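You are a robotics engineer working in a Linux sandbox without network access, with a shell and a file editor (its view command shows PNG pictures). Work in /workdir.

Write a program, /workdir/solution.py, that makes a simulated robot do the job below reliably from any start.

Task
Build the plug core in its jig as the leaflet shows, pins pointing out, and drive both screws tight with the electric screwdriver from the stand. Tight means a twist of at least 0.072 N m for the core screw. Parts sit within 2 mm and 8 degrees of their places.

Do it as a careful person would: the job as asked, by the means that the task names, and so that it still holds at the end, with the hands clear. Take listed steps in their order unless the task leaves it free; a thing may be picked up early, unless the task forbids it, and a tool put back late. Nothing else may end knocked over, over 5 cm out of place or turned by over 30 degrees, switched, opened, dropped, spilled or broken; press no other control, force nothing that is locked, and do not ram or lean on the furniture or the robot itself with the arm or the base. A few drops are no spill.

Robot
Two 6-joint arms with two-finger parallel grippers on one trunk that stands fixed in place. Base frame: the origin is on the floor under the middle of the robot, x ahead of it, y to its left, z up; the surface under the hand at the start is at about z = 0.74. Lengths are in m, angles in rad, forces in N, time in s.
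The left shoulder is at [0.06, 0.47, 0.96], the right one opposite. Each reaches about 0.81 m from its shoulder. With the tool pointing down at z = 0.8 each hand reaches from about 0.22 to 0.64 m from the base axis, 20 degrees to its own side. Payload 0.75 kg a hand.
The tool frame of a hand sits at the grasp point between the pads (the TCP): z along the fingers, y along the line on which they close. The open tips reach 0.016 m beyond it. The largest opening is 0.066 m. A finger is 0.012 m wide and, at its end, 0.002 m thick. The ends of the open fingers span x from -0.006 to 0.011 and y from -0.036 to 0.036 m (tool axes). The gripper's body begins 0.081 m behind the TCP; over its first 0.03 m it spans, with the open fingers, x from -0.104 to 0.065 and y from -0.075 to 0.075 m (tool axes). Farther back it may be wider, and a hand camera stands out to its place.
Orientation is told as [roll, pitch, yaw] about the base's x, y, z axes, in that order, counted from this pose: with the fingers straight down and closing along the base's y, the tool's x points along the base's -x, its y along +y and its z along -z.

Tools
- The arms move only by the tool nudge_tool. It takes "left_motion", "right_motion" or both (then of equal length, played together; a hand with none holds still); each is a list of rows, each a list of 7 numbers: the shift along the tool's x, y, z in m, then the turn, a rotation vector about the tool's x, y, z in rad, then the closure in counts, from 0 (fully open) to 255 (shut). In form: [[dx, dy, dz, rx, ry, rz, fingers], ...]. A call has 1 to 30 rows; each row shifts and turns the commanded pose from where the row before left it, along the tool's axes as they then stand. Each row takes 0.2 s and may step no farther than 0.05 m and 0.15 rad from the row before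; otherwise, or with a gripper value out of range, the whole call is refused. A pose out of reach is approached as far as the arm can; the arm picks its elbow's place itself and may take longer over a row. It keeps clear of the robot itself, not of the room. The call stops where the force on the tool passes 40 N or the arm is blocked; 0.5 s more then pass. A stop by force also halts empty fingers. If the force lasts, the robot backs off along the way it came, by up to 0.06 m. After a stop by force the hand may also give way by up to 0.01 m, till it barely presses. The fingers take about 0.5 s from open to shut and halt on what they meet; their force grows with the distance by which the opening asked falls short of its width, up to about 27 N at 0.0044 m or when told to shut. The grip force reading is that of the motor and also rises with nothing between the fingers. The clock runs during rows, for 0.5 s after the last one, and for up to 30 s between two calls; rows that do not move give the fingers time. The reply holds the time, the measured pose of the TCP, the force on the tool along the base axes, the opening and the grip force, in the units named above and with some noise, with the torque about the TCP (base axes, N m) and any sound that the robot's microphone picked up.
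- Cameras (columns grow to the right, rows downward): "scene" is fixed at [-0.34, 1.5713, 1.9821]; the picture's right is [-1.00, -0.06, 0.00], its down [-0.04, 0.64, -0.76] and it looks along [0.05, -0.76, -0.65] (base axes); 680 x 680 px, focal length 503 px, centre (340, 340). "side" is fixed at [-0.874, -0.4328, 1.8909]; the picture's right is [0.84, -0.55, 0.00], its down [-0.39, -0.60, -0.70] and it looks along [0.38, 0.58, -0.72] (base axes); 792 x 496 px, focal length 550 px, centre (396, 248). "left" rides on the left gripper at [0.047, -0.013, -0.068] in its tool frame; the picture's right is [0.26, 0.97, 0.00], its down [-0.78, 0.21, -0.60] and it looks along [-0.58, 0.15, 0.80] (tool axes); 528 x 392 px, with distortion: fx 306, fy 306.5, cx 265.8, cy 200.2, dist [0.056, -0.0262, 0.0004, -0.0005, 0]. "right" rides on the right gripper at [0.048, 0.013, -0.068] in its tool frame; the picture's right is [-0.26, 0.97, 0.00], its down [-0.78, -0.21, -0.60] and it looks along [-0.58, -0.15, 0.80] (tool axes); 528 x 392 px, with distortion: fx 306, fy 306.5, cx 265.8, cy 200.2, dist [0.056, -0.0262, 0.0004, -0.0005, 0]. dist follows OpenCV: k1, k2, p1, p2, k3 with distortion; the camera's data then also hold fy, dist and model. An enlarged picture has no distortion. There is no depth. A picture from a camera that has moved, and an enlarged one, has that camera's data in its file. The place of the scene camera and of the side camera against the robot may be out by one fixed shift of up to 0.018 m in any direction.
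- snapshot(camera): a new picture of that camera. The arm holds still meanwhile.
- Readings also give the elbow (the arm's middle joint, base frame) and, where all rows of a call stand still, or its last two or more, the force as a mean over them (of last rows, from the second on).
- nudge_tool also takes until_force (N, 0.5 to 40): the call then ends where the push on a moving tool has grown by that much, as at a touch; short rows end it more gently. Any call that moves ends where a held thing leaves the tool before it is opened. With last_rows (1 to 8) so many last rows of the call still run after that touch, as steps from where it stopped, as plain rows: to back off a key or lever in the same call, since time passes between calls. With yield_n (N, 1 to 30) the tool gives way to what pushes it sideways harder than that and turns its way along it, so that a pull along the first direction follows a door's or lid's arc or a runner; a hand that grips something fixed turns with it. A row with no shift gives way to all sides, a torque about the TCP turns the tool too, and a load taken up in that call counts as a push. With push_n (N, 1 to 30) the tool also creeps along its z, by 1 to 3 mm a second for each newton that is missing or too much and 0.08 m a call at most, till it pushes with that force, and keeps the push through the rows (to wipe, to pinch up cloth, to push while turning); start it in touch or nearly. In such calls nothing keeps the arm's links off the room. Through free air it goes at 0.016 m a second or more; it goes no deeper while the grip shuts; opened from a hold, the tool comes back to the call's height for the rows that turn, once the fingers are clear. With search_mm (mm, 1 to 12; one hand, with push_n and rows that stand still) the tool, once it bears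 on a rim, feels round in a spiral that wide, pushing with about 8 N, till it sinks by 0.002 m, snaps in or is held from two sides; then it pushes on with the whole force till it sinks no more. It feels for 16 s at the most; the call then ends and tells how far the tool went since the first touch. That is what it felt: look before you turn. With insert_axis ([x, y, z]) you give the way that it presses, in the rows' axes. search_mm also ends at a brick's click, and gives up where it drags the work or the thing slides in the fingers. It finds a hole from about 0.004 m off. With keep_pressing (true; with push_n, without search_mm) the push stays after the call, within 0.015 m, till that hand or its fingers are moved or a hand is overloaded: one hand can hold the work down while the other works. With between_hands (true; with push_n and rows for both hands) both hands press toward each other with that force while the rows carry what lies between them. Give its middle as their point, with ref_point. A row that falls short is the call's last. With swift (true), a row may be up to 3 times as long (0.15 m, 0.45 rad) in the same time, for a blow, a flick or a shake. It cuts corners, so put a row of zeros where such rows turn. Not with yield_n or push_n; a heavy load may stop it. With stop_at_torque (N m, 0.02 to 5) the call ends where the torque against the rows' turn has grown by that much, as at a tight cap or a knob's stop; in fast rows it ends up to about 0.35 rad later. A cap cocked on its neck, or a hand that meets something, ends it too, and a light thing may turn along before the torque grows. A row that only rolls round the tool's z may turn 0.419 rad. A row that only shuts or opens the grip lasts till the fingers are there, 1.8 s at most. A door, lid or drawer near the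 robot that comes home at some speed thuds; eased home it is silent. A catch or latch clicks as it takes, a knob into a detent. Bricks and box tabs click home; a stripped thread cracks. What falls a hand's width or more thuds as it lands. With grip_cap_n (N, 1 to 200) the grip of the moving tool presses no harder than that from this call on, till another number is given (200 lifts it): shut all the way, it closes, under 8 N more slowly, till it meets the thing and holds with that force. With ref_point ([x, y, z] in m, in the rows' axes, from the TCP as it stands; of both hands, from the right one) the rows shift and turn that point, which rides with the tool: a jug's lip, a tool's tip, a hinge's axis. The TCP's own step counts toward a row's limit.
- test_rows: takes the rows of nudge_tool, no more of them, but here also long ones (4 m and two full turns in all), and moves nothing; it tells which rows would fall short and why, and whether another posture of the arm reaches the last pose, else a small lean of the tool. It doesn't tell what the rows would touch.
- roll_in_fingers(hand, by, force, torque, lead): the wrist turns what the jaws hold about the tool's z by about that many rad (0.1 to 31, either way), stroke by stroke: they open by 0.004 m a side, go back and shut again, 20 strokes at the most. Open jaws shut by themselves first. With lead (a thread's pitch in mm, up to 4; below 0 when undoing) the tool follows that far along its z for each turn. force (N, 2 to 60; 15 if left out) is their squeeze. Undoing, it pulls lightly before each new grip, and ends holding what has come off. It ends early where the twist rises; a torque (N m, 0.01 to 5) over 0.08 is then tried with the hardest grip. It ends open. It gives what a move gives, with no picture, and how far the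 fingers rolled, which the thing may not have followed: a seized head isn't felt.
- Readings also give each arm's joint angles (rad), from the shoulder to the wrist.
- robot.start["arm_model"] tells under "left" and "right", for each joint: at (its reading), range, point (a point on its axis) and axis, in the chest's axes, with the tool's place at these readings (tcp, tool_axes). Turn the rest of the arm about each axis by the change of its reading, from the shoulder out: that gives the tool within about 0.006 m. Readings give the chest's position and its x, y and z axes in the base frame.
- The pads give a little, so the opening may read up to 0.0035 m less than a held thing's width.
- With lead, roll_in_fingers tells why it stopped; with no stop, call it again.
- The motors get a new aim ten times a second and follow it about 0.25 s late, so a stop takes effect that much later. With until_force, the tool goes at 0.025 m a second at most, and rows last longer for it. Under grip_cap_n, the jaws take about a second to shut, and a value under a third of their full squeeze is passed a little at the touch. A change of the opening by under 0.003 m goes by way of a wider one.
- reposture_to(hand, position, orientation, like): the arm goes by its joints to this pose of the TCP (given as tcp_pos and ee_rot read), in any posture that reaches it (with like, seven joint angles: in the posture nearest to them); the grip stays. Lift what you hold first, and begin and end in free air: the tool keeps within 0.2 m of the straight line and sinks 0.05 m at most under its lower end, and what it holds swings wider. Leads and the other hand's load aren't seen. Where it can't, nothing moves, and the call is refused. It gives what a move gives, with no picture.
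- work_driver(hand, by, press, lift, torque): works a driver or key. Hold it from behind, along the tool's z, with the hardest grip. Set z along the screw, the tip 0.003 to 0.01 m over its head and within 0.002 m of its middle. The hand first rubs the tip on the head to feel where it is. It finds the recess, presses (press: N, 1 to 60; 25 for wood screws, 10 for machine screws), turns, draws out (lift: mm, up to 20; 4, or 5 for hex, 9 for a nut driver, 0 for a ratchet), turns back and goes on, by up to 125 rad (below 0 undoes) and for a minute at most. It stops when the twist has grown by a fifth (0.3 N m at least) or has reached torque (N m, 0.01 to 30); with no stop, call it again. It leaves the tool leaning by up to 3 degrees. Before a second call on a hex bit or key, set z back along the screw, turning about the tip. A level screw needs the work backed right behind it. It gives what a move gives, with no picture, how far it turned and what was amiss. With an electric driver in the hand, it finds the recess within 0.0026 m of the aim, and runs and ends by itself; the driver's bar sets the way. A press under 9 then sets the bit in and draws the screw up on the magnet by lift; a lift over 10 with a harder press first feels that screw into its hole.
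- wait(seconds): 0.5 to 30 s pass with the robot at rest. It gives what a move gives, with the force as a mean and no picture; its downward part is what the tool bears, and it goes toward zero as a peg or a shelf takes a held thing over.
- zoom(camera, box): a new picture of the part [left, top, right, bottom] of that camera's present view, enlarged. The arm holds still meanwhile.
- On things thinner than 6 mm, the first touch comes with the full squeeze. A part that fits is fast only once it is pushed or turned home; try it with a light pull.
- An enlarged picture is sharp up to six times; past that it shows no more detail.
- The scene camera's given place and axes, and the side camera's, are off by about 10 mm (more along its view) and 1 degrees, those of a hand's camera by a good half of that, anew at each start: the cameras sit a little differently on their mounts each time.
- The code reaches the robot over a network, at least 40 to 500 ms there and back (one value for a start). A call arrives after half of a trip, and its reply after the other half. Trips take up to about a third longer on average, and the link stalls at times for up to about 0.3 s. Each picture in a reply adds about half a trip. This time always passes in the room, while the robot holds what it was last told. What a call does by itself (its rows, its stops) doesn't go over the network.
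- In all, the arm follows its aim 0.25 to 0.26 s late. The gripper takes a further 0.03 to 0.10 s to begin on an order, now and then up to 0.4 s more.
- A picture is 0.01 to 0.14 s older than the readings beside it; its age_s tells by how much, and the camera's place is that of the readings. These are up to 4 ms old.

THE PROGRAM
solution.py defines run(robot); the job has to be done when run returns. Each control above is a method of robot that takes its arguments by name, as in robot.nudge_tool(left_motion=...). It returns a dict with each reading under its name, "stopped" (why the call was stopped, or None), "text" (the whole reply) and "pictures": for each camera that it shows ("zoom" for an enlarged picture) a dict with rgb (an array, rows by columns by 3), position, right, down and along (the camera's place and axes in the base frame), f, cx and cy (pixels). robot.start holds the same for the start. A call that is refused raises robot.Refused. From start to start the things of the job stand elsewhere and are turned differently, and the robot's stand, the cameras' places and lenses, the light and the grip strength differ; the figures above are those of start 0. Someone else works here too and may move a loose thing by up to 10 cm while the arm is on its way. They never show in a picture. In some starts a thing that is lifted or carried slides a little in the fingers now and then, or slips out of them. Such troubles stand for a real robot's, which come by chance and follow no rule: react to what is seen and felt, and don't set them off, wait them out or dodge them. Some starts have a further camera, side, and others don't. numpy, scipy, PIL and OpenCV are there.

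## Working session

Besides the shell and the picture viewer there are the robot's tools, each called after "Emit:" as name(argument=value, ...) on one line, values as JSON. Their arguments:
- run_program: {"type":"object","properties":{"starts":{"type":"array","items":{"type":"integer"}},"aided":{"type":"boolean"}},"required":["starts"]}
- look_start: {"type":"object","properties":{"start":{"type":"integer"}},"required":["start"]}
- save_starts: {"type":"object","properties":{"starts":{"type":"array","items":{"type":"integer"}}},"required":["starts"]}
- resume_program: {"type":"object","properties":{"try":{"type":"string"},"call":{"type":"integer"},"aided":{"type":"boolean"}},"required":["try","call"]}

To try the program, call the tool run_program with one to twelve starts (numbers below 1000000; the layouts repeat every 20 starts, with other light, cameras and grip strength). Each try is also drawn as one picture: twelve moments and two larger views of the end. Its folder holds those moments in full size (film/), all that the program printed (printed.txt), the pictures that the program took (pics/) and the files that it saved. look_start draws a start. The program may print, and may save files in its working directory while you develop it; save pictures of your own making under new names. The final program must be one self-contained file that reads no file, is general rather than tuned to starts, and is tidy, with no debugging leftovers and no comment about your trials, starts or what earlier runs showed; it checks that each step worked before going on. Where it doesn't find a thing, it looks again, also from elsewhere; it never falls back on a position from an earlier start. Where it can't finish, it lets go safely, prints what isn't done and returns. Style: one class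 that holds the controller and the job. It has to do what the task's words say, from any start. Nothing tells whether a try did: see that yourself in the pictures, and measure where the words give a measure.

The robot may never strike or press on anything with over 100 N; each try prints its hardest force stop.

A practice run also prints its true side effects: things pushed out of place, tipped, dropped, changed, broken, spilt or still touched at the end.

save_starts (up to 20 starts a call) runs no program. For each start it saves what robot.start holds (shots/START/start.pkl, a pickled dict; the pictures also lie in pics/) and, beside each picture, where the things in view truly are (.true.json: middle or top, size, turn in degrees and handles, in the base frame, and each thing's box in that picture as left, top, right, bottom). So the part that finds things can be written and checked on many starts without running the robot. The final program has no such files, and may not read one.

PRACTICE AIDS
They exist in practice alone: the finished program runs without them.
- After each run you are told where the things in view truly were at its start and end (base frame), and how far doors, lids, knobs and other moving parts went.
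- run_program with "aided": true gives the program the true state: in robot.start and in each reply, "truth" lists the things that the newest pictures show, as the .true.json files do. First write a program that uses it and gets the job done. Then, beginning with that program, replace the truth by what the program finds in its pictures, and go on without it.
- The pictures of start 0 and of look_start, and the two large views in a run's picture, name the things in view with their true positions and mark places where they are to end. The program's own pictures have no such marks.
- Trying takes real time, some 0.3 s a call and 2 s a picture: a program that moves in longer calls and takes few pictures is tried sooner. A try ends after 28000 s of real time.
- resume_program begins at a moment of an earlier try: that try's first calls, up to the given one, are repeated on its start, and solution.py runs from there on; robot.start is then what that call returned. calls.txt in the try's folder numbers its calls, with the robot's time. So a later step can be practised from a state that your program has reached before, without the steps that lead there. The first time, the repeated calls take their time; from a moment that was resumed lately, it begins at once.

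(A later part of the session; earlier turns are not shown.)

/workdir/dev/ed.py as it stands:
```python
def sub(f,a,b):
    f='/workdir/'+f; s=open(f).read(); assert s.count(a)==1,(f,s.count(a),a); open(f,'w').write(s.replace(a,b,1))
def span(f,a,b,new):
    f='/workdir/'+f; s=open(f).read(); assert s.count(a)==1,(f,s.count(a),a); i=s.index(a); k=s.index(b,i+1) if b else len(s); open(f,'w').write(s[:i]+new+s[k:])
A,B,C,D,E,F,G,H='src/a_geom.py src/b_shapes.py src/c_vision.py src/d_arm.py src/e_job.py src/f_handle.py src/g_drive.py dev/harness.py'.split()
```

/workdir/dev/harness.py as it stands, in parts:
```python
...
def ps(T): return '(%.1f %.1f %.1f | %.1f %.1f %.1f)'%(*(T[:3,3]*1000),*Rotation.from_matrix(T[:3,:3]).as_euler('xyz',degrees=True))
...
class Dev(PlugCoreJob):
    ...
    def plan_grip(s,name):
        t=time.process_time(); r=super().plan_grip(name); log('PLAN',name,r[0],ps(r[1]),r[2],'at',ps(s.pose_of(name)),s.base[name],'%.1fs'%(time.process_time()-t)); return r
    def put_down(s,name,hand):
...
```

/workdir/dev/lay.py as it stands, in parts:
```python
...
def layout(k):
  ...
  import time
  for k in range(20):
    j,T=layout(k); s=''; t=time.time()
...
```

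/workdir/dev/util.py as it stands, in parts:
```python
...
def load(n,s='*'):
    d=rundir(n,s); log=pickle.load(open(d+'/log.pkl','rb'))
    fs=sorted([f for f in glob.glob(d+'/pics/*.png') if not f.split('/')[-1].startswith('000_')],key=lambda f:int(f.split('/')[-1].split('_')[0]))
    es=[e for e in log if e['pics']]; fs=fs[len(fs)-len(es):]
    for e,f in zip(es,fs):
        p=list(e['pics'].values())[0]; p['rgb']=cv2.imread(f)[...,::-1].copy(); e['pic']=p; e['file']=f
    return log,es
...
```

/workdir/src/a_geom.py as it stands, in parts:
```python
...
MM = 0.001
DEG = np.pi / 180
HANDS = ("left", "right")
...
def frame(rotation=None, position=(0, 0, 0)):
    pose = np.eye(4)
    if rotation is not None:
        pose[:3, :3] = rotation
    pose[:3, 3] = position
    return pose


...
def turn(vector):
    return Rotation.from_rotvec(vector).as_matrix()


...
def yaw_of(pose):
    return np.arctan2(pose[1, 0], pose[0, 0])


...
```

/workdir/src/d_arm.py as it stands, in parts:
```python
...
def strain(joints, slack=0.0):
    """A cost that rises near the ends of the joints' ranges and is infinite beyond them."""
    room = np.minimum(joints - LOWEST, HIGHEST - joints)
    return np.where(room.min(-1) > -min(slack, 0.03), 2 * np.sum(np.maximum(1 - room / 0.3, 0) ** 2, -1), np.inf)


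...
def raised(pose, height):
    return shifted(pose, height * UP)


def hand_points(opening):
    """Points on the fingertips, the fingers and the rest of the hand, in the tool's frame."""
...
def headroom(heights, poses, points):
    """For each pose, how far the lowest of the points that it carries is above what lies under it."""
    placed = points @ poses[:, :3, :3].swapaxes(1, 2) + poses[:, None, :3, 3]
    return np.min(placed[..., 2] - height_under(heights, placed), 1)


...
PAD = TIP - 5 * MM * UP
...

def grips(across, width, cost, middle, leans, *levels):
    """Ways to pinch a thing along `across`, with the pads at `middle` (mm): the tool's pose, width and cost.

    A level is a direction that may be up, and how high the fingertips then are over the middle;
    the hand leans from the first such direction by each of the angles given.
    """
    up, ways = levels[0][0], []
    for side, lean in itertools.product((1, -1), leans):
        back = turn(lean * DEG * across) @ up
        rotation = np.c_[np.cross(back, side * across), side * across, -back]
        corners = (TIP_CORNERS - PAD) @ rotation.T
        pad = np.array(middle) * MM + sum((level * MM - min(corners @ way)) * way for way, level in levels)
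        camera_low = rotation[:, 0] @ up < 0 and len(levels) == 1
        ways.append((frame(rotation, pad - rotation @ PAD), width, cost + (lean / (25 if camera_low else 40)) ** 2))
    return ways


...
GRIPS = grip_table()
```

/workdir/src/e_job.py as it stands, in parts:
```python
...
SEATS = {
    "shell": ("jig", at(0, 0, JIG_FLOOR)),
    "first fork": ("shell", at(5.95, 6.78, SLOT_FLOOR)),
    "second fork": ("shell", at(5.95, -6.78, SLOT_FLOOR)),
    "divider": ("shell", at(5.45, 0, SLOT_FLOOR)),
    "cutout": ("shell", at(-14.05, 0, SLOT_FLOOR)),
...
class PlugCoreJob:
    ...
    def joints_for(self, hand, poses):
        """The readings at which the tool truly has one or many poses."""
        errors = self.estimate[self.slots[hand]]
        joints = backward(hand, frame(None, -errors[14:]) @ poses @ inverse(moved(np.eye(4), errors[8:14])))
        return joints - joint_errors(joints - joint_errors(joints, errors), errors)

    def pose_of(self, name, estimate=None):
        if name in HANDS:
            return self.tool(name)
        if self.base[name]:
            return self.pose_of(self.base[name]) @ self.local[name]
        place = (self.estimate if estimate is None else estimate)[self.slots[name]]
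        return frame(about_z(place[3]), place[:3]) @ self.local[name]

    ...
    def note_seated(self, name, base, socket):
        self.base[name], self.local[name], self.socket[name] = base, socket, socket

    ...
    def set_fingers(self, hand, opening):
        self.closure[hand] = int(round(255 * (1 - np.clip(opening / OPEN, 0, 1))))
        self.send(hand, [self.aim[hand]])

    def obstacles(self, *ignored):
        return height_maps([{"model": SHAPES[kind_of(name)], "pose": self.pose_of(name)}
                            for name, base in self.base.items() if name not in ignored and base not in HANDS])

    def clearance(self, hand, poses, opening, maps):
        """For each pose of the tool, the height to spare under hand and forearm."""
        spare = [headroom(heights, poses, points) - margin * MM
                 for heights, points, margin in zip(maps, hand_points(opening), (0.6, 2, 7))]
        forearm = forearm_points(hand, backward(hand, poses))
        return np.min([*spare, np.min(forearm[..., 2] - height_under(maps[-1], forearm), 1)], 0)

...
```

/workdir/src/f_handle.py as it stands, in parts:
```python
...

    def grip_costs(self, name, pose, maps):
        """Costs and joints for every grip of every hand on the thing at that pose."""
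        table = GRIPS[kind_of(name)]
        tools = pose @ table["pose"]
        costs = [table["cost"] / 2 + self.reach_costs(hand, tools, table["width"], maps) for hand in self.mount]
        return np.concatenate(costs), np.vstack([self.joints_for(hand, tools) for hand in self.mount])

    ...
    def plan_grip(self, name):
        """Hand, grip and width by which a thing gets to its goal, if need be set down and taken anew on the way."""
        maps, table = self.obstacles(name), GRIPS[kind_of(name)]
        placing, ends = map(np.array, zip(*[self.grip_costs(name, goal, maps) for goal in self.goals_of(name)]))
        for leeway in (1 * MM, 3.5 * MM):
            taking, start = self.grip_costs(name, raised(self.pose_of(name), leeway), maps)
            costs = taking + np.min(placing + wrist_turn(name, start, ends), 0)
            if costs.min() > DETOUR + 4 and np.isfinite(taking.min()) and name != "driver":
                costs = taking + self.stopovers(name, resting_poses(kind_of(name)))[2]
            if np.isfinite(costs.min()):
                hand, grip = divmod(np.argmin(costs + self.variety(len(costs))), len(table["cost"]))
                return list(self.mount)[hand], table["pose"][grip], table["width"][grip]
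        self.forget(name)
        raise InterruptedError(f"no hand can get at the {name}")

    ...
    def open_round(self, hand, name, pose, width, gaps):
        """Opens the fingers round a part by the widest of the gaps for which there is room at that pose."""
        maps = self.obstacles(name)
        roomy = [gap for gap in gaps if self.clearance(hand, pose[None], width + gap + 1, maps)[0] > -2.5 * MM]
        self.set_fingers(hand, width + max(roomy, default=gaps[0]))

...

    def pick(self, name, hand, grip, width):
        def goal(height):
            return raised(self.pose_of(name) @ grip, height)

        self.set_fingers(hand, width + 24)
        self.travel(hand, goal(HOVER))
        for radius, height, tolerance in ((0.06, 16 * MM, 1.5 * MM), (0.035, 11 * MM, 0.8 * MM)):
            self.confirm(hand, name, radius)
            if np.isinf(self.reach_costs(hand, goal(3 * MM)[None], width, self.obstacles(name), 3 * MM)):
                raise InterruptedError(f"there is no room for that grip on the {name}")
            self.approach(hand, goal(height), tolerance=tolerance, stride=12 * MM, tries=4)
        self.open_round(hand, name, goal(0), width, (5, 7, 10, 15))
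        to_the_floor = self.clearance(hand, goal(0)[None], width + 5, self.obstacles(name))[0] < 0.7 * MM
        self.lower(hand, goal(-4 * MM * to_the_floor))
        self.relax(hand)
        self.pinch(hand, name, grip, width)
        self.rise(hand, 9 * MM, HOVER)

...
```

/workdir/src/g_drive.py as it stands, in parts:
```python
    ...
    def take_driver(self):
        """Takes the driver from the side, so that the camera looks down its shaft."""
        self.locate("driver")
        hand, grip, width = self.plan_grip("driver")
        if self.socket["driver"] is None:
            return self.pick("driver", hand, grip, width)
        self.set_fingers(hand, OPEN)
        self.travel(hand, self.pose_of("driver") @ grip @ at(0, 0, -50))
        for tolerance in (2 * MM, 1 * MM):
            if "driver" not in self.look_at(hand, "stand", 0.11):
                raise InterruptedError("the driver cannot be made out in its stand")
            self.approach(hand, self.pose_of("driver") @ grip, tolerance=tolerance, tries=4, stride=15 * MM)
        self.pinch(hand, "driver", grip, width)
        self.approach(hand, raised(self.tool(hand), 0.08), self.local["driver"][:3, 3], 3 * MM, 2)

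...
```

```bash
cd /workdir && cat > /tmp/q.py <<'EOF'
import sys; sys.path[:0]=['/workdir/dev']
from lay import *
j,T=layout(16)
print({n:(j.pose_of(n)[:2,3]*1000).round().tolist()+[round(yaw_of(j.pose_of(n))/DEG)] for n in j.base})
for n in list(SEATS)[:5]: j.note_seated(n,*SEATS[n])
n='carrier'; maps=j.obstacles(n); G=GRIPS[n]; tools=raised(j.pose_of(n),.001)@G['pose']
for h in HANDS:
    q=j.joints_for(h,tools); st=strain(q)
    for i in np.flatnonzero(np.isfinite(st)&(tools[:,2,2]<-.7)&(G['cost']<2)):
        sp=[headroom(hh,tools[i:i+1],p)[0]*1000 for hh,p in zip(maps,hand_points(22))]
        print(h,i,round(np.arcsin(tools[i,2,0])/DEG),q[i],np.round(sp),round(j.clearance(h,tools[i:i+1],22,maps)[0]*1000))
EOF
python /tmp/q.py | cut -c1-400 | head -50
```

```text
{'holder': [238.0, -61.0, -79], 'tray': [312.0, 251.0, -111], 'stand': [439.0, -180.0, -90], 'leaflet': [457.0, 148.0, -93], 'shell': [337.0, 276.0, -19], 'cover': [276.0, 201.0, 130], 'cutout': [416.0, -78.0, -152], 'jig': [371.0, 40.0, -90], 'driver': [439.0, -180.0, -90], 'first fork': [250.0, -6.0, -79], 'second fork': [260.0, -57.0, -79], 'divider': [270.0, -110.0, -79], 'carrier': [212.0, -4
left 4 -24 [-1.27  0.87  1.45 -0.12  0.41  0.21] [  3. -53. -32.] -55
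left 5 -18 [-1.27  0.91  1.34 -0.06  0.58  0.15] [  3. -51. -24.] -53
left 6 -12 [-1.28  0.96  1.22 -0.03  0.76  0.12] [  3. -50. -16.] -52
left 7 -6 [-1.28  1.02  1.09 -0.01  0.93  0.11] [  3. -40.  -9.] -42
left 8 0 [-1.28  1.09  0.94  0.    1.11  0.1 ] [  3. -38.  -3.] -40
left 9 6 [-1.29  1.18  0.77  0.01  1.3   0.09] [  3. -38.  -0.] -40
left 10 12 [-1.29  1.29  0.55  0.02  1.51  0.09] [  3. -38.   2.] -40
right 3 -30 [ 1.32  1.14  0.92 -0.21  1.56  2.76] [  3. -55. -40.] -57
right 4 -24 [ 1.31  1.07  1.05 -0.18  1.41  2.75] [  3. -53. -32.] -55
right 5 -18 [ 1.29  0.99  1.16 -0.15  1.27  2.73] [  3. -51. -24.] -53
right 6 -12 [ 1.27  0.93  1.27 -0.11  1.13  2.7 ] [  3. -50. -16.] -52
right 7 -6 [ 1.25  0.87  1.38 -0.06  0.98  2.66] [  3. -40.  -9.] -42
right 8 0 [1.22 0.83 1.47 0.   0.84 2.6 ] [  3. -38.  -3.] -40
right 9 6 [1.2  0.78 1.56 0.09 0.71 2.51] [  3. -38.  -0.] -40
right 10 12 [1.17 0.75 1.64 0.21 0.58 2.38] [  3. -38.   2.] -40
right 11 18 [1.14 0.73 1.72 0.41 0.47 2.17] [  3. -35.   2.] -37
right 12 24 [1.11 0.71 1.79 0.72 0.39 1.85] [  3. -35.  -5.] -37
right 13 30 [1.07 0.71 1.85 1.14 0.36 1.41] [  3. -33. -12.] -35
right 14 36 [1.04 0.72 1.91 1.54 0.4  0.98] [  3. -27. -20.] -29
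right 15 42 [1.01 0.75 1.95 1.83 0.49 0.67] [  3. -31. -29.] -36
right 18 42 [ 1.35  1.38  0.55 -0.28  1.89 -0.4 ] [  3. -64. -67.] -74
right 19 36 [ 1.34  1.27  0.72 -0.25  1.73 -0.39] [  3. -61. -51.] -63
right 20 30 [ 1.33  1.18  0.87 -0.21  1.58 -0.38] [  3. -58. -36.] -60
right 21 24 [ 1.31  1.09  1.   -0.18  1.43 -0.39] [  3. -55. -21.] -57
right 22 18 [ 1.3   1.02  1.12 -0.15  1.29 -0.41] [  3. -53.  -7.] -55
right 23 12 [ 1.28  0.95  1.23 -0.11  1.14 -0.43] [  3. -51.   2.] -53
right 24 6 [ 1.26  0.89  1.34 -0.06  1.   -0.47] [  3. -49.  -0.] -51
right 25 0 [ 1.23  0.84  1.44  0.    0.86 -0.53] [  3. -47.  16.] -49
right 26 -6 [ 1.21  0.8   1.53  0.08  0.73 -0.62] [  3. -37.  14.] -39
right 27 -12 [ 1.18  0.76  1.61  0.2   0.6  -0.74] [  3. -37.  11.] -39
right 28 -18 [ 1.15  0.73  1.69  0.39  0.49 -0.94] [  3. -36.   7.] -38
right 29 -24 [ 1.12  0.72  1.77  0.68  0.4  -1.24] [  3. -33.   3.] -35
right 30 -30 [ 1.09  0.71  1.83  1.08  0.36 -1.66] [  3. -32.  -3.] -34
right 60 36 [1.04 0.73 1.91 1.56 0.4  0.96] [  1. -30. -23.] -32
right 61 39 [1.02 0.74 1.93 1.72 0.44 0.79] [  1. -32. -27.] -34
right 67 -36 [ 1.05  0.72  1.89  1.51  0.4  -2.12] [  1. -33. -12.] -35
right 68 -39 [ 1.03  0.73  1.92  1.68  0.44 -2.3 ] [  1. -28. -15.] -30
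right 81 -42 [ 1.01  0.75  1.94  1.83  0.49 -2.47] [ -4. -32. -24.] -34
right 182 -42 [ 1.35  1.37  0.57 -0.28  1.88  2.74] [ -4. -68. -66.] -73
```

```bash
cd /workdir && ls shots/16/pics && python -c "
import cv2,numpy as np
a=cv2.imread('shots/16/pics/000_scene.png'); print(a.shape)
a=cv2.resize(a[180:480,60:400],None,fx=2.6,fy=2.6,interpolation=cv2.INTER_CUBIC); cv2.imwrite('v/m.png',a)"
```

```text
000_left.json
000_left.png
000_left.true.json
000_right.json
000_right.png
000_right.true.json
000_scene.json
000_scene.png
000_scene.true.json
000_side.json
000_side.png
000_side.true.json
(680, 680, 3)
```

View /workdir/v/m.png

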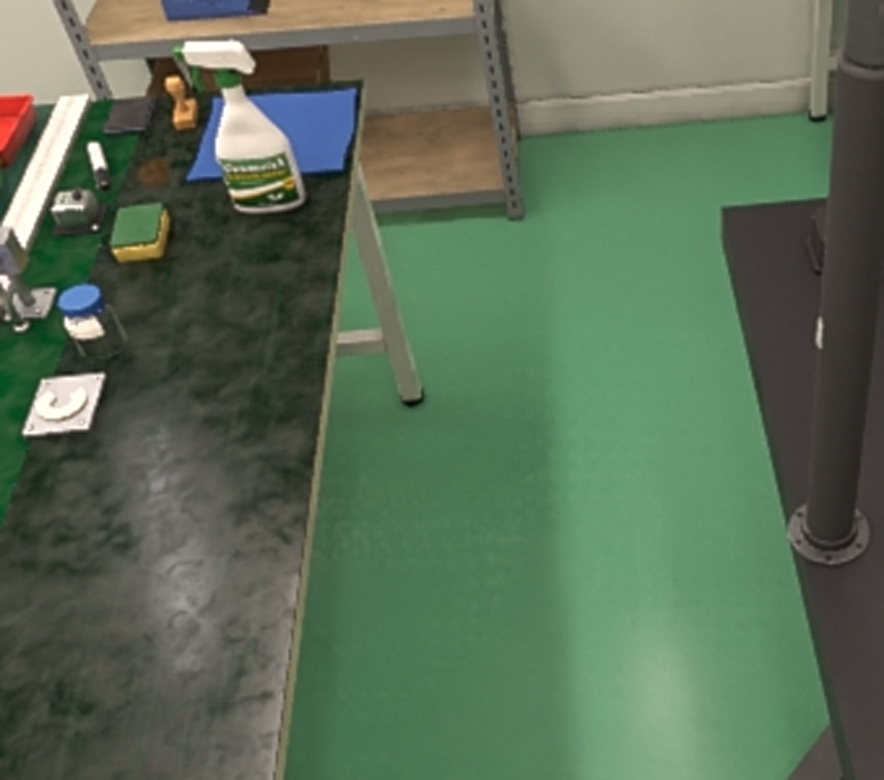

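```bash
cd /workdir && python - <<'EOF'
import cv2,numpy as np,pickle
out=[]
for k,c in ((16,'side'),(16,'scene'),(0,'side'),(0,'scene')):
    s=pickle.load(open(f'shots/{k}/start.pkl','rb'))['pictures'][c]
    im=np.ascontiguousarray(s['rgb'][...,::-1])
    def P(p):
        d=np.array(p)-s['position']; z=d@s['along']; return np.array([d@s['right']/z*s['f']+s['cx'],d@s['down']/z*s['f']+s['cy']])
    c0=P((.15,0,.83)); Z=3.0 if c=='side' else 3.6
    M=np.array([[Z,0,380-Z*c0[0]],[0,Z,260-Z*c0[1]]]); im=cv2.warpAffine(im,M,(760,520),flags=cv2.INTER_CUBIC)
    for y in np.arange(-.5,.51,.1):
        q=M@np.r_[P((.18,y,.834)),1]; cv2.circle(im,tuple(q.astype(int)),2,(0,255,255),-1)
    out.append(im)
cv2.imwrite('v/m.png',np.vstack([np.hstack(out[:2]),np.hstack(out[2:])]))
EOF
```

```text
(no output)
```

View /workdir/v/m.png

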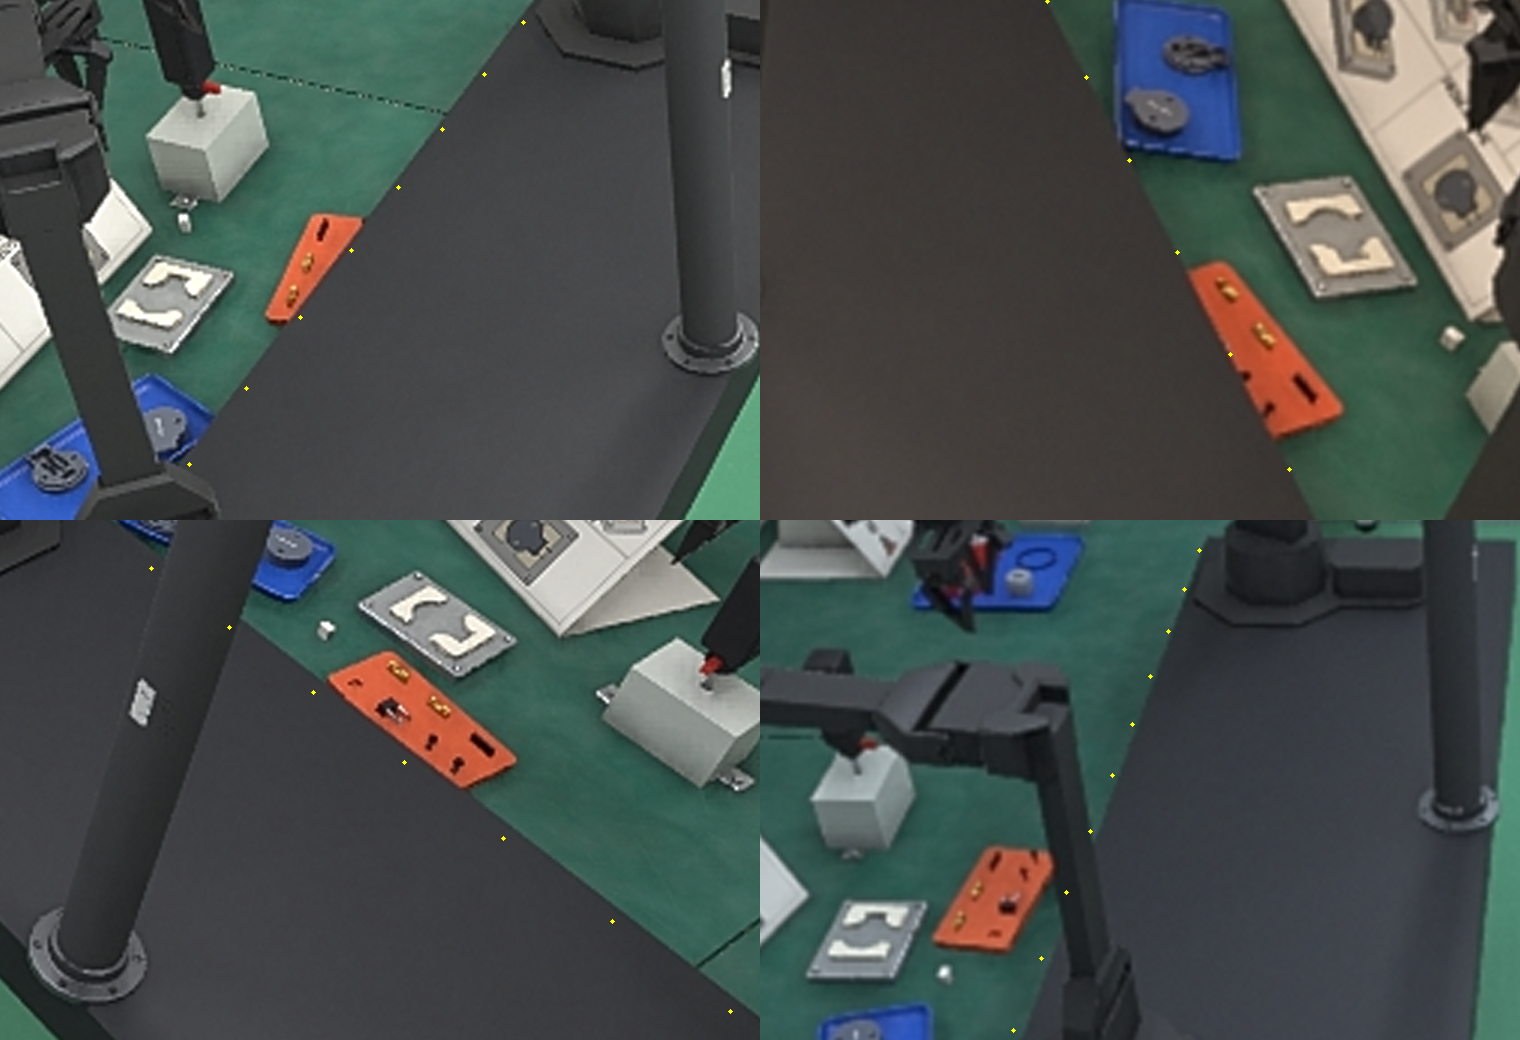

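```bash
cd /workdir/dev && python - <<'EOF'
from ed import *
sub(F,'''    def grip_costs(self, name, pose, maps):''','''    def grip_costs(self, name, pose, maps, skew=0):''')
sub(F,'''        tools = pose @ table["pose"]
        costs = [''','''        tools = pose @ table["pose"] @ skewed(skew)
        costs = [''')
sub(F,'''        """Hand, grip and width by which a thing gets to its goal, if need be set down and taken anew on the way."""''','''        """Hand, grip, width and skew by which a thing gets to its goal, if need be by way of the table."""''')
sub(F,'''        for leeway in (1 * MM, 3.5 * MM):
            taking, start = self.grip_costs(name, raised(self.pose_of(name), leeway), maps)''','''        for leeway, skew in ((1, 0), (3.5, 0), (3.5, 12), (3.5, -12)):
            taking, start = self.grip_costs(name, raised(self.pose_of(name), leeway * MM), maps, skew)''')
sub(F,'''table["pose"][grip], table["width"][grip]
''','''table["pose"][grip], table["width"][grip], skew
''')
sub(F,'''    def pick(self, name, hand, grip, width):
        def goal(height):
            return raised(self.pose_of(name) @ grip, height)
''','''    def pick(self, name, hand, grip, width, skew):
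        def goal(height):
            return raised(self.pose_of(name) @ grip @ skewed(skew), height)
''')
sub(F,'''        self.set_fingers(hand, width + 24)
''','''        self.open_round(hand, name, goal(12 * MM), width, (5, 10, 15, 24))
''')
sub(G,'''        hand, grip, width = self.plan_grip("driver")''','''        hand, grip, width, skew = self.plan_grip("driver")''')
sub(G,'''self.pick("driver", hand, grip, width)''','''self.pick("driver", hand, grip, width, skew)''')
sub(D,'''def grips(across''','''def skewed(angle):
    """A sideways lean of the hand about its pads, in degrees; a part follows it when the fingers shut."""
    return frame(turn((angle * DEG, 0, 0)), PAD) @ frame(None, -PAD)


def grips(across''')
sub(H,"ps(r[1]),r[2],'at'","'lean %.0f'%(np.arcsin((s.pose_of(name)@r[1])[2,0])/DEG),r[2:],'at'")
sub('dev/lay.py','h,g,w=j','h,g,w,sk=j')
EOF
cd ..; ./mk full; sed -i 's/for k in range(20)/for k in map(int,sys.argv[1:]) if sys.argv[1:] else range(20)/' dev/lay.py; python dev/lay.py 16
```

```text
16  l50/0 l22/0 l22/6 r26/18 r8/6* r17/18 l50/0 l8/12 r8/12 r42/70 13s
```

Emit:
run_program(starts=[20,21,22,24,25,26], aided=true)

```text
start 20: the program ran to its end; ended at 865 s after 820 calls; force stops 0; side effects: none; picture: runs/030_start20/film.png
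truly, at the start (base frame, m): core shell middle [0.313, 0.408, 0.75], turned -3.0 degrees; core cover middle [0.378, 0.303, 0.752], turned 104.0 degrees; contact fork middle [0.328, 0.112, 0.752], turned -96.0 degrees; contact fork middle [0.323, 0.061, 0.752], turned -96.0 degrees; divider middle [0.318, 0.007, 0.752], turned -96.0 degrees; thermal cutout middle [0.321, 0.194, 0.748], turned -8.0 degrees; prong carrier middle [0.281, 0.078, 0.752], turned -96.0 degrees; core screw middle [0.276, 0.033, 0.755], turned -96.0 degrees; core screw middle [0.273, 0.001, 0.755], turned -96.0 degrees; electric cross screwdriver middle [0.489, -0.08, 0.899], turned -90.0 degrees; core parts holder middle [0.301, 0.063, 0.745], turned -96.0 degrees; way bar (green end pushed in: it drives in; red: o middle [0.484, -0.08, 0.848], slid to 0.005 (shut -0.005, open 0.005); electric cross screwdriver shaft middle [0.49, -0.08, 0.795], turned to 0.0 degrees (shut 0.0, open 360.0); shell tray middle [0.345, 0.354, 0.747], turned -74.0 degrees; cord inlet middle [0.325, 0.608, 0.755], turned -90.0 degrees; safety shutter middle [0.39, 0.607, 0.75], turned -90.0 degrees
truly, at the end (base frame, m): core shell middle [0.42, 0.135, 0.758], turned -91.0 degrees; core cover middle [0.42, 0.136, 0.768], turned -90.0 degrees; prong carrier middle [0.42, 0.105, 0.764], turned -91.0 degrees; core screw middle [0.404, 0.14, 0.769], turned 145.0 degrees; cord inlet middle [0.325, 0.608, 0.755], turned -90.0 degrees; rocker switch middle [0.325, 0.665, 0.765], turned -90.0 degrees; safety shutter middle [0.39, 0.607, 0.75], turned -90.0 degrees; safety shutter middle [0.39, 0.665, 0.75], turned -90.0 degrees; socket face middle [0.459, 0.607, 0.75], turned -90.0 degrees; strip parts tray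 middle [0.395, 0.665, 0.747], turned -90.0 degrees; surge module middle [0.325, 0.723, 0.754], turned -90.0 degrees; shell tray middle [0.345, 0.354, 0.747], turned -74.0 degrees; socket face middle [0.459, 0.665, 0.75], turned -90.0 degrees; safety shutter middle [0.39, 0.723, 0.75], turned -90.0 degrees; gasket middle [0.448, -0.692, 0.747], turned -90.0 degrees; housing tray middle [0.49, -0.65, 0.747], turned -90.0 degrees
truly, parts that move: way bar (green end pushed in: it drives in; red: o slides from -5 (shut) to 5 (open) mm: 5 at the start, 5 to 5 on the way, 5 at the end; electric cross screwdriver shaft turns from 0 (shut) to 360 (open) degrees: 0 at the start, -16728.4 to 0.1 on the way, -16728.1 at the end
Mishap: the first screw has not come tight
Mishap: the first screw has not come tight
Mishap: the first screw has not come tight
Mishap: the second screw has not come tight
Mishap: the bit is not in the head of the second screw
Mishap: the bit is not in the head of the second screw

start 21: the program ran to its end; ended at 1977 s after 927 calls; force stops 0; side effects: none; picture: runs/030_start21/film.png
truly, at the start (base frame, m): core shell middle [0.449, 0.352, 0.75], turned -117.0 degrees; core cover middle [0.398, 0.282, 0.752], turned -112.0 degrees; contact fork middle [0.392, 0.044, 0.752], turned -84.0 degrees; contact fork middle [0.397, -0.008, 0.752], turned -84.0 degrees; divider middle [0.403, -0.062, 0.752], turned -84.0 degrees; thermal cutout middle [0.576, 0.27, 0.748], turned -86.0 degrees; prong carrier middle [0.352, 0.001, 0.752], turned -84.0 degrees; core screw middle [0.357, -0.044, 0.755], turned -84.0 degrees; core screw middle [0.36, -0.076, 0.755], turned -84.0 degrees; core parts holder middle [0.375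, -0.01, 0.745], turned -84.0 degrees; electric cross screwdriver middle [0.589, -0.08, 0.899], turned -90.0 degrees; way bar (green end pushed in: it drives in; red: o middle [0.584, -0.08, 0.848], slid to 0.005 (shut -0.005, open 0.005); shell tray middle [0.416, 0.326, 0.747], turned -112.0 degrees; electric cross screwdriver shaft middle [0.59, -0.08, 0.795], turned to 0.0 degrees (shut 0.0, open 360.0); core leaflet middle [0.72, 0.229, 0.873], turned -89.0 degrees
truly, at the end (base frame, m): core shell middle [0.52, 0.135, 0.758], turned -91.0 degrees; core cover middle [0.398, 0.282, 0.752], turned -112.0 degrees; contact fork middle [0.527, 0.134, 0.764], turned -91.0 degrees; contact fork middle [0.514, 0.134, 0.764], turned -91.0 degrees; divider middle [0.52, 0.135, 0.764], turned -91.0 degrees; thermal cutout middle [0.516, 0.18, 0.759], turned -89.0 degrees; prong carrier middle [0.352, 0.002, 0.752], turned -83.0 degrees; core screw middle [0.36, -0.075, 0.755], turned -84.0 degrees; core parts holder middle [0.375, -0.009, 0.745], turned -84.0 degrees; cord inlet middle [0.425, 0.608, 0.755], turned -90.0 degrees; rocker switch middle [0.425, 0.665, 0.765], turned -90.0 degrees; electric cross screwdriver middle [0.589, -0.08, 0.899], turned -90.0 degrees; safety shutter middle [0.49, 0.607, 0.75], turned -90.0 degrees; surge module middle [0.425, 0.723, 0.754], turned -90.0 degrees; safety shutter middle [0.49, 0.665, 0.75], turned -90.0 degrees; strip parts tray middle [0.495, 0.665, 0.747], turned -90.0 degrees
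truly, parts that move: way bar (green end pushed in: it drives in; red: o slides from -5 (shut) to 5 (open) mm: 5 at the start, 5 to 5 on the way, 5 at the end; electric cross screwdriver shaft turns from 0 (shut) to 360 (open) degrees: 0 at the start, 0 to 0 on the way, 0 at the end
Mishap: the fingers missed the shell
Mishap: stopped in row 11 (left hand): the held thing left the tool; the commanded pose is now the measured one
Mishap: the divider does not sit right
Mishap: the fingers missed the divider
Mishap: the fingers missed the divider
Mishap: the divider is not where it was
Mishap: the cutout is not where it was
Mishap: the cutout does not sit right
Mishap: no hand can get at the cutout
Mishap: the cutout is nowhere to be seen
Mishap: the cutout is nowhere to be seen
Mishap: the cutout is nowhere to be seen
.__name__,*a); r=super().persist(wrapped_step,*a); s.checkpoint(step.__name__); return r
                                    ~~~~~~~~~~~~~~~^^^^^^^^^^^^^^^^^
  File "solution.py", line 1857, in persist
    raise RuntimeError("too many mishaps in one step")
RuntimeError: too many mishaps in one step

start 22: the program ran to its end; ended at 154 s after 100 calls; force stops 0; side effects: hc shell is still touched; picture: runs/030_start22/film.png
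truly, at the start (base frame, m): core shell middle [0.426, 0.254, 0.75], turned -149.0 degrees; core cover middle [0.46, 0.173, 0.752], turned -59.0 degrees; contact fork middle [0.4, -0.082, 0.752], turned -87.0 degrees; contact fork middle [0.403, -0.134, 0.752], turned -87.0 degrees; divider middle [0.407, -0.188, 0.752], turned -87.0 degrees; thermal cutout middle [0.468, -0.263, 0.748], turned 56.0 degrees; prong carrier middle [0.359, -0.124, 0.752], turned -87.0 degrees; core screw middle [0.362, -0.169, 0.755], turned -87.0 degrees; core screw middle [0.363, -0.201, 0.755], turned -87.0 degrees; electric cross screwdriver middle [0.589, -0.23, 0.899], turned -90.0 degrees; core parts holder middle [0.382, -0.135, 0.745], turned -87.0 degrees; shell tray middle [0.435, 0.214, 0.747], turned -59.0 degrees; way bar (green end pushed in: it drives in; red: o middle [0.584, -0.23, 0.848], slid to 0.005 (shut -0.005, open 0.005); electric cross screwdriver shaft middle [0.59, -0.23, 0.795], turned to 0.0 degrees (shut 0.0, open 360.0)
truly, at the end (base frame, m): core shell middle [0.521, -0.015, 0.764], turned -88.0 degrees; core cover middle [0.46, 0.173, 0.752], turned -59.0 degrees; contact fork middle [0.4, -0.082, 0.752], turned -87.0 degrees; contact fork middle [0.403, -0.134, 0.752], turned -87.0 degrees; thermal cutout middle [0.468, -0.263, 0.748], turned 56.0 degrees; prong carrier middle [0.359, -0.124, 0.752], turned -87.0 degrees; core parts holder middle [0.382, -0.135, 0.745], turned -87.0 degrees; shell tray middle [0.435, 0.214, 0.747], turned -59.0 degrees; way bar (green end pushed in: it drives in; red: o middle [0.584, -0.23, 0.848], slid to 0.005 (shut -0.005, open 0.005); electric cross screwdriver middle [0.589, -0.23, 0.899], turned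 -90.0 degrees; core leaflet middle [0.811, 0.094, 0.873], turned -77.0 degrees
truly, parts that move: way bar (green end pushed in: it drives in; red: o slides from -5 (shut) to 5 (open) mm: 5 at the start, 5 to 5 on the way, 5 at the end; electric cross screwdriver shaft turns from 0 (shut) to 360 (open) degrees: 0 at the start, 0 to 0 on the way, 0 at the end
, in f
    out=getattr(s.r,n)(**k); NCALL[0]+=1
           ~~~~~~~~~~~~^^
Refused: row 2 steps farther than a row can; nothing moved

start 24: the program ran to its end; ended at 631 s after 539 calls; force stops 0; side effects: hc divider is still touched; picture: runs/030_start24/film.png
truly, at the start (base frame, m): core shell middle [0.292, 0.093, 0.75], turned -93.0 degrees; core cover middle [0.286, -0.002, 0.752], turned -93.0 degrees; contact fork middle [0.393, -0.173, 0.752], turned -81.0 degrees; divider middle [0.41, -0.278, 0.752], turned -81.0 degrees; prong carrier middle [0.356, -0.219, 0.752], turned -81.0 degrees; electric cross screwdriver middle [0.489, -0.28, 0.899], turned -90.0 degrees; shell tray middle [0.289, 0.046, 0.747], turned -93.0 degrees; way bar (green end pushed in: it drives in; red: o middle [0.484, -0.28, 0.848], slid to 0.005 (shut -0.005, open 0.005); electric cross screwdriver shaft middle [0.49, -0.28, 0.795], turned to 0.0 degrees (shut 0.0, open 360.0); core parts holder middle [0.38, -0.228, 0.745], turned -81.0 degrees; core leaflet middle [0.65, 0.12, 0.873], turned -106.0 degrees; cord inlet middle [0.325, 0.407, 0.755], turned -90.0 degrees; safety shutter middle [0.39, 0.407, 0.75], turned -90.0 degrees
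truly, at the end (base frame, m): core shell middle [0.42, -0.065, 0.758], turned -90.0 degrees; core cover middle [0.286, -0.002, 0.752], turned -93.0 degrees; contact fork middle [0.426, -0.066, 0.764], turned -90.0 degrees; contact fork middle [0.412, -0.066, 0.764], turned -90.0 degrees; divider middle [0.415, -0.068, 0.773], turned -88.0 degrees; prong carrier middle [0.356, -0.219, 0.752], turned -81.0 degrees; core parts holder middle [0.38, -0.228, 0.745], turned -81.0 degrees; shell tray middle [0.289, 0.046, 0.747], turned -93.0 degrees; electric cross screwdriver middle [0.489, -0.28, 0.899], turned -90.0 degrees; rocker switch middle [0.325, 0.465, 0.765], turned -90.0 degrees; surge module middle [0.325, 0.523, 0.754], turned -90.0 degrees; core leaflet middle [0.65, 0.12, 0.873], turned -106.0 degrees; safety shutter middle [0.39, 0.523, 0.75], turned -90.0 degrees; cord inlet middle [0.325, 0.407, 0.755], turned -90.0 degrees; safety shutter middle [0.39, 0.465, 0.75], turned -90.0 degrees; strip parts tray middle [0.395, 0.465, 0.747], turned -90.0 degrees
truly, parts that move: way bar (green end pushed in: it drives in; red: o slides from -5 (shut) to 5 (open) mm: 5 at the start, 5 to 5 on the way, 5 at the end; electric cross screwdriver shaft turns from 0 (shut) to 360 (open) degrees: 0 at the start, 0 to 0 on the way, 0 at the end
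Mishap: there is no room for that grip on the divider
Mishap: the divider does not sit right
Mishap: the divider does not sit right
Mishap: the fingers missed the divider
Mishap: the fingers missed the divider
Mishap: the fingers missed the divider
Mishap: the fingers missed the divider
Mishap: the fingers missed the divider
, in f
    out=getattr(s.r,n)(**k); NCALL[0]+=1
           ~~~~~~~~~~~~^^
Refused: row 3 steps farther than a row can; nothing moved

start 25: the program ran to its end; ended at 1990 s after 1401 calls; force stops 0; side effects: none; picture: runs/030_start25/film.png
truly, at the start (base frame, m): core shell middle [0.429, 0.208, 0.75], turned 178.0 degrees; core cover middle [0.388, 0.094, 0.752], turned -105.0 degrees; contact fork middle [0.42, -0.252, 0.752], turned -78.0 degrees; divider middle [0.431, -0.305, 0.752], turned -78.0 degrees; thermal cutout middle [0.504, -0.364, 0.748], turned -55.0 degrees; prong carrier middle [0.374, -0.249, 0.752], turned -78.0 degrees; electric cross screwdriver middle [0.539, -0.28, 0.899], turned -90.0 degrees; way bar (green end pushed in: it drives in; red: o middle [0.534, -0.28, 0.848], slid to 0.005 (shut -0.005, open 0.005); shell tray middle [0.401, 0.14, 0.747], turned -105.0 degrees; electric cross screwdriver shaft middle [0.54, -0.28, 0.795], turned to 0.0 degrees (shut 0.0, open 360.0); core parts holder middle [0.398, -0.257, 0.745], turned -78.0 degrees; core leaflet middle [0.703, 0.034, 0.873], turned -94.0 degrees; cord inlet middle [0.375, 0.408, 0.755], turned -90.0 degrees; safety shutter middle [0.44, 0.407, 0.75], turned -90.0 degrees
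truly, at the end (base frame, m): core shell middle [0.47, -0.065, 0.758], turned -90.0 degrees; core cover middle [0.47, -0.064, 0.768], turned -91.0 degrees; rocker switch middle [0.375, 0.465, 0.765], turned -90.0 degrees; surge module middle [0.375, 0.523, 0.754], turned -90.0 degrees; cord inlet middle [0.375, 0.408, 0.755], turned -90.0 degrees; safety shutter middle [0.44, 0.523, 0.75], turned -90.0 degrees; safety shutter middle [0.44, 0.465, 0.75], turned -90.0 degrees; strip parts tray middle [0.445, 0.465, 0.747], turned -90.0 degrees; safety shutter middle [0.44, 0.407, 0.75], turned -90.0 degrees; socket face middle [0.509, 0.523, 0.75], turned -90.0 degrees; socket face middle [0.509, 0.465, 0.75], turned -90.0 degrees; electric cross screwdriver middle [0.542, -0.282, 0.899], turned -88.0 degrees; socket face middle [0.509, 0.407, 0.75], turned -90.0 degrees; way bar (green end pushed in: it drives in; red: o middle [0.536, -0.281, 0.849], slid to 0.005 (shut -0.005, open 0.005); core parts holder middle [0.398, -0.258, 0.745], turned -77.0 degrees; electric cross screwdriver shaft middle [0.54, -0.28, 0.795], turned to -9984.5 degrees (shut 0.0, open 360.0)
truly, parts that move: way bar (green end pushed in: it drives in; red: o slides from -5 (shut) to 5 (open) mm: 5 at the start, 5 to 5 on the way, 5 at the end; electric cross screwdriver shaft turns from 0 (shut) to 360 (open) degrees: 0 at the start, -9984.5 to 0 on the way, -9984.5 at the end
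Mishap: the cutout is not where it was
Mishap: the cover does not go in
Mishap: the cover does not go in
Mishap: the first screw has not come tight
Mishap: the first screw has not come tight

start 26: the program ran to its end; ended at 1190 s after 768 calls; force stops 0; side effects: hc shell is still touched; picture: runs/030_start26/film.png
truly, at the start (base frame, m): core shell middle [0.361, 0.267, 0.75], turned -80.0 degrees; core cover middle [0.377, 0.174, 0.752], turned -80.0 degrees; thermal cutout middle [0.409, -0.186, 0.748], turned 169.0 degrees; prong carrier middle [0.29, -0.185, 0.752], turned -112.0 degrees; electric cross screwdriver middle [0.489, -0.23, 0.899], turned -90.0 degrees; way bar (green end pushed in: it drives in; red: o middle [0.484, -0.23, 0.848], slid to 0.005 (shut -0.005, open 0.005); electric cross screwdriver shaft middle [0.49, -0.23, 0.795], turned to 0.0 degrees (shut 0.0, open 360.0); core parts holder middle [0.306, -0.205, 0.745], turned -112.0 degrees; shell tray middle [0.369, 0.221, 0.747], turned -80.0 degrees; core leaflet middle [0.642, -0.031, 0.873], turned -85.0 degrees
truly, at the end (base frame, m): core shell middle [0.413, -0.129, 0.746], turned -30.0 degrees; core cover middle [0.377, 0.174, 0.752], turned -80.0 degrees; contact fork middle [0.417, -0.124, 0.752], turned -30.0 degrees; contact fork middle [0.411, -0.135, 0.752], turned 151.0 degrees; thermal cutout middle [0.409, -0.186, 0.748], turned 169.0 degrees; prong carrier middle [0.275, -0.183, 0.752], turned -109.0 degrees; core parts holder middle [0.292, -0.202, 0.745], turned -108.0 degrees; electric cross screwdriver middle [0.489, -0.23, 0.899], turned -90.0 degrees; core leaflet middle [0.642, -0.031, 0.873], turned -85.0 degrees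; rocker switch middle [0.325, 0.515, 0.765], turned -90.0 degrees; cord inlet middle [0.325, 0.457, 0.755], turned -90.0 degrees; surge module middle [0.325, 0.573, 0.754], turned -90.0 degrees; safety shutter middle [0.39, 0.515, 0.75], turned -90.0 degrees; safety shutter middle [0.39, 0.573, 0.75], turned -90.0 degrees; safety shutter middle [0.39, 0.457, 0.75], turned -90.0 degrees; strip parts tray middle [0.395, 0.515, 0.747], turned -90.0 degrees
truly, parts that move: way bar (green end pushed in: it drives in; red: o slides from -5 (shut) to 5 (open) mm: 5 at the start, 5 to 5 on the way, 5 at the end; electric cross screwdriver shaft turns from 0 (shut) to 360 (open) degrees: 0 at the start, 0 to 0 on the way, 0 at the end
Mishap: stopped in row 15 (right hand): the held thing left the tool; the commanded pose is now the measured one
Mishap: the divider is not where it was
Mishap: stopped in row 12 (right hand): the held thing left the tool; the commanded pose is now the measured one
Mishap: the divider is not where it was
Mishap: there is no room for that grip on the divider
Mishap: the fingers missed the divider
Mishap: the divider is not where it was
Mishap: there is no room for that grip on the divider
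Mishap: there is no room for that grip on the divider
Mishap: the divider is not where it was
Mishap: the fingers missed the divider
Mishap: the fingers missed the divider
Mishap: the fingers missed the divider
.__name__,*a); r=super().persist(wrapped_step,*a); s.checkpoint(step.__name__); return r
                                    ~~~~~~~~~~~~~~~^^^^^^^^^^^^^^^^^
  File "solution.py", line 1857, in persist
    raise RuntimeError("too many mishaps in one step")
RuntimeError: too many mishaps in one step
```

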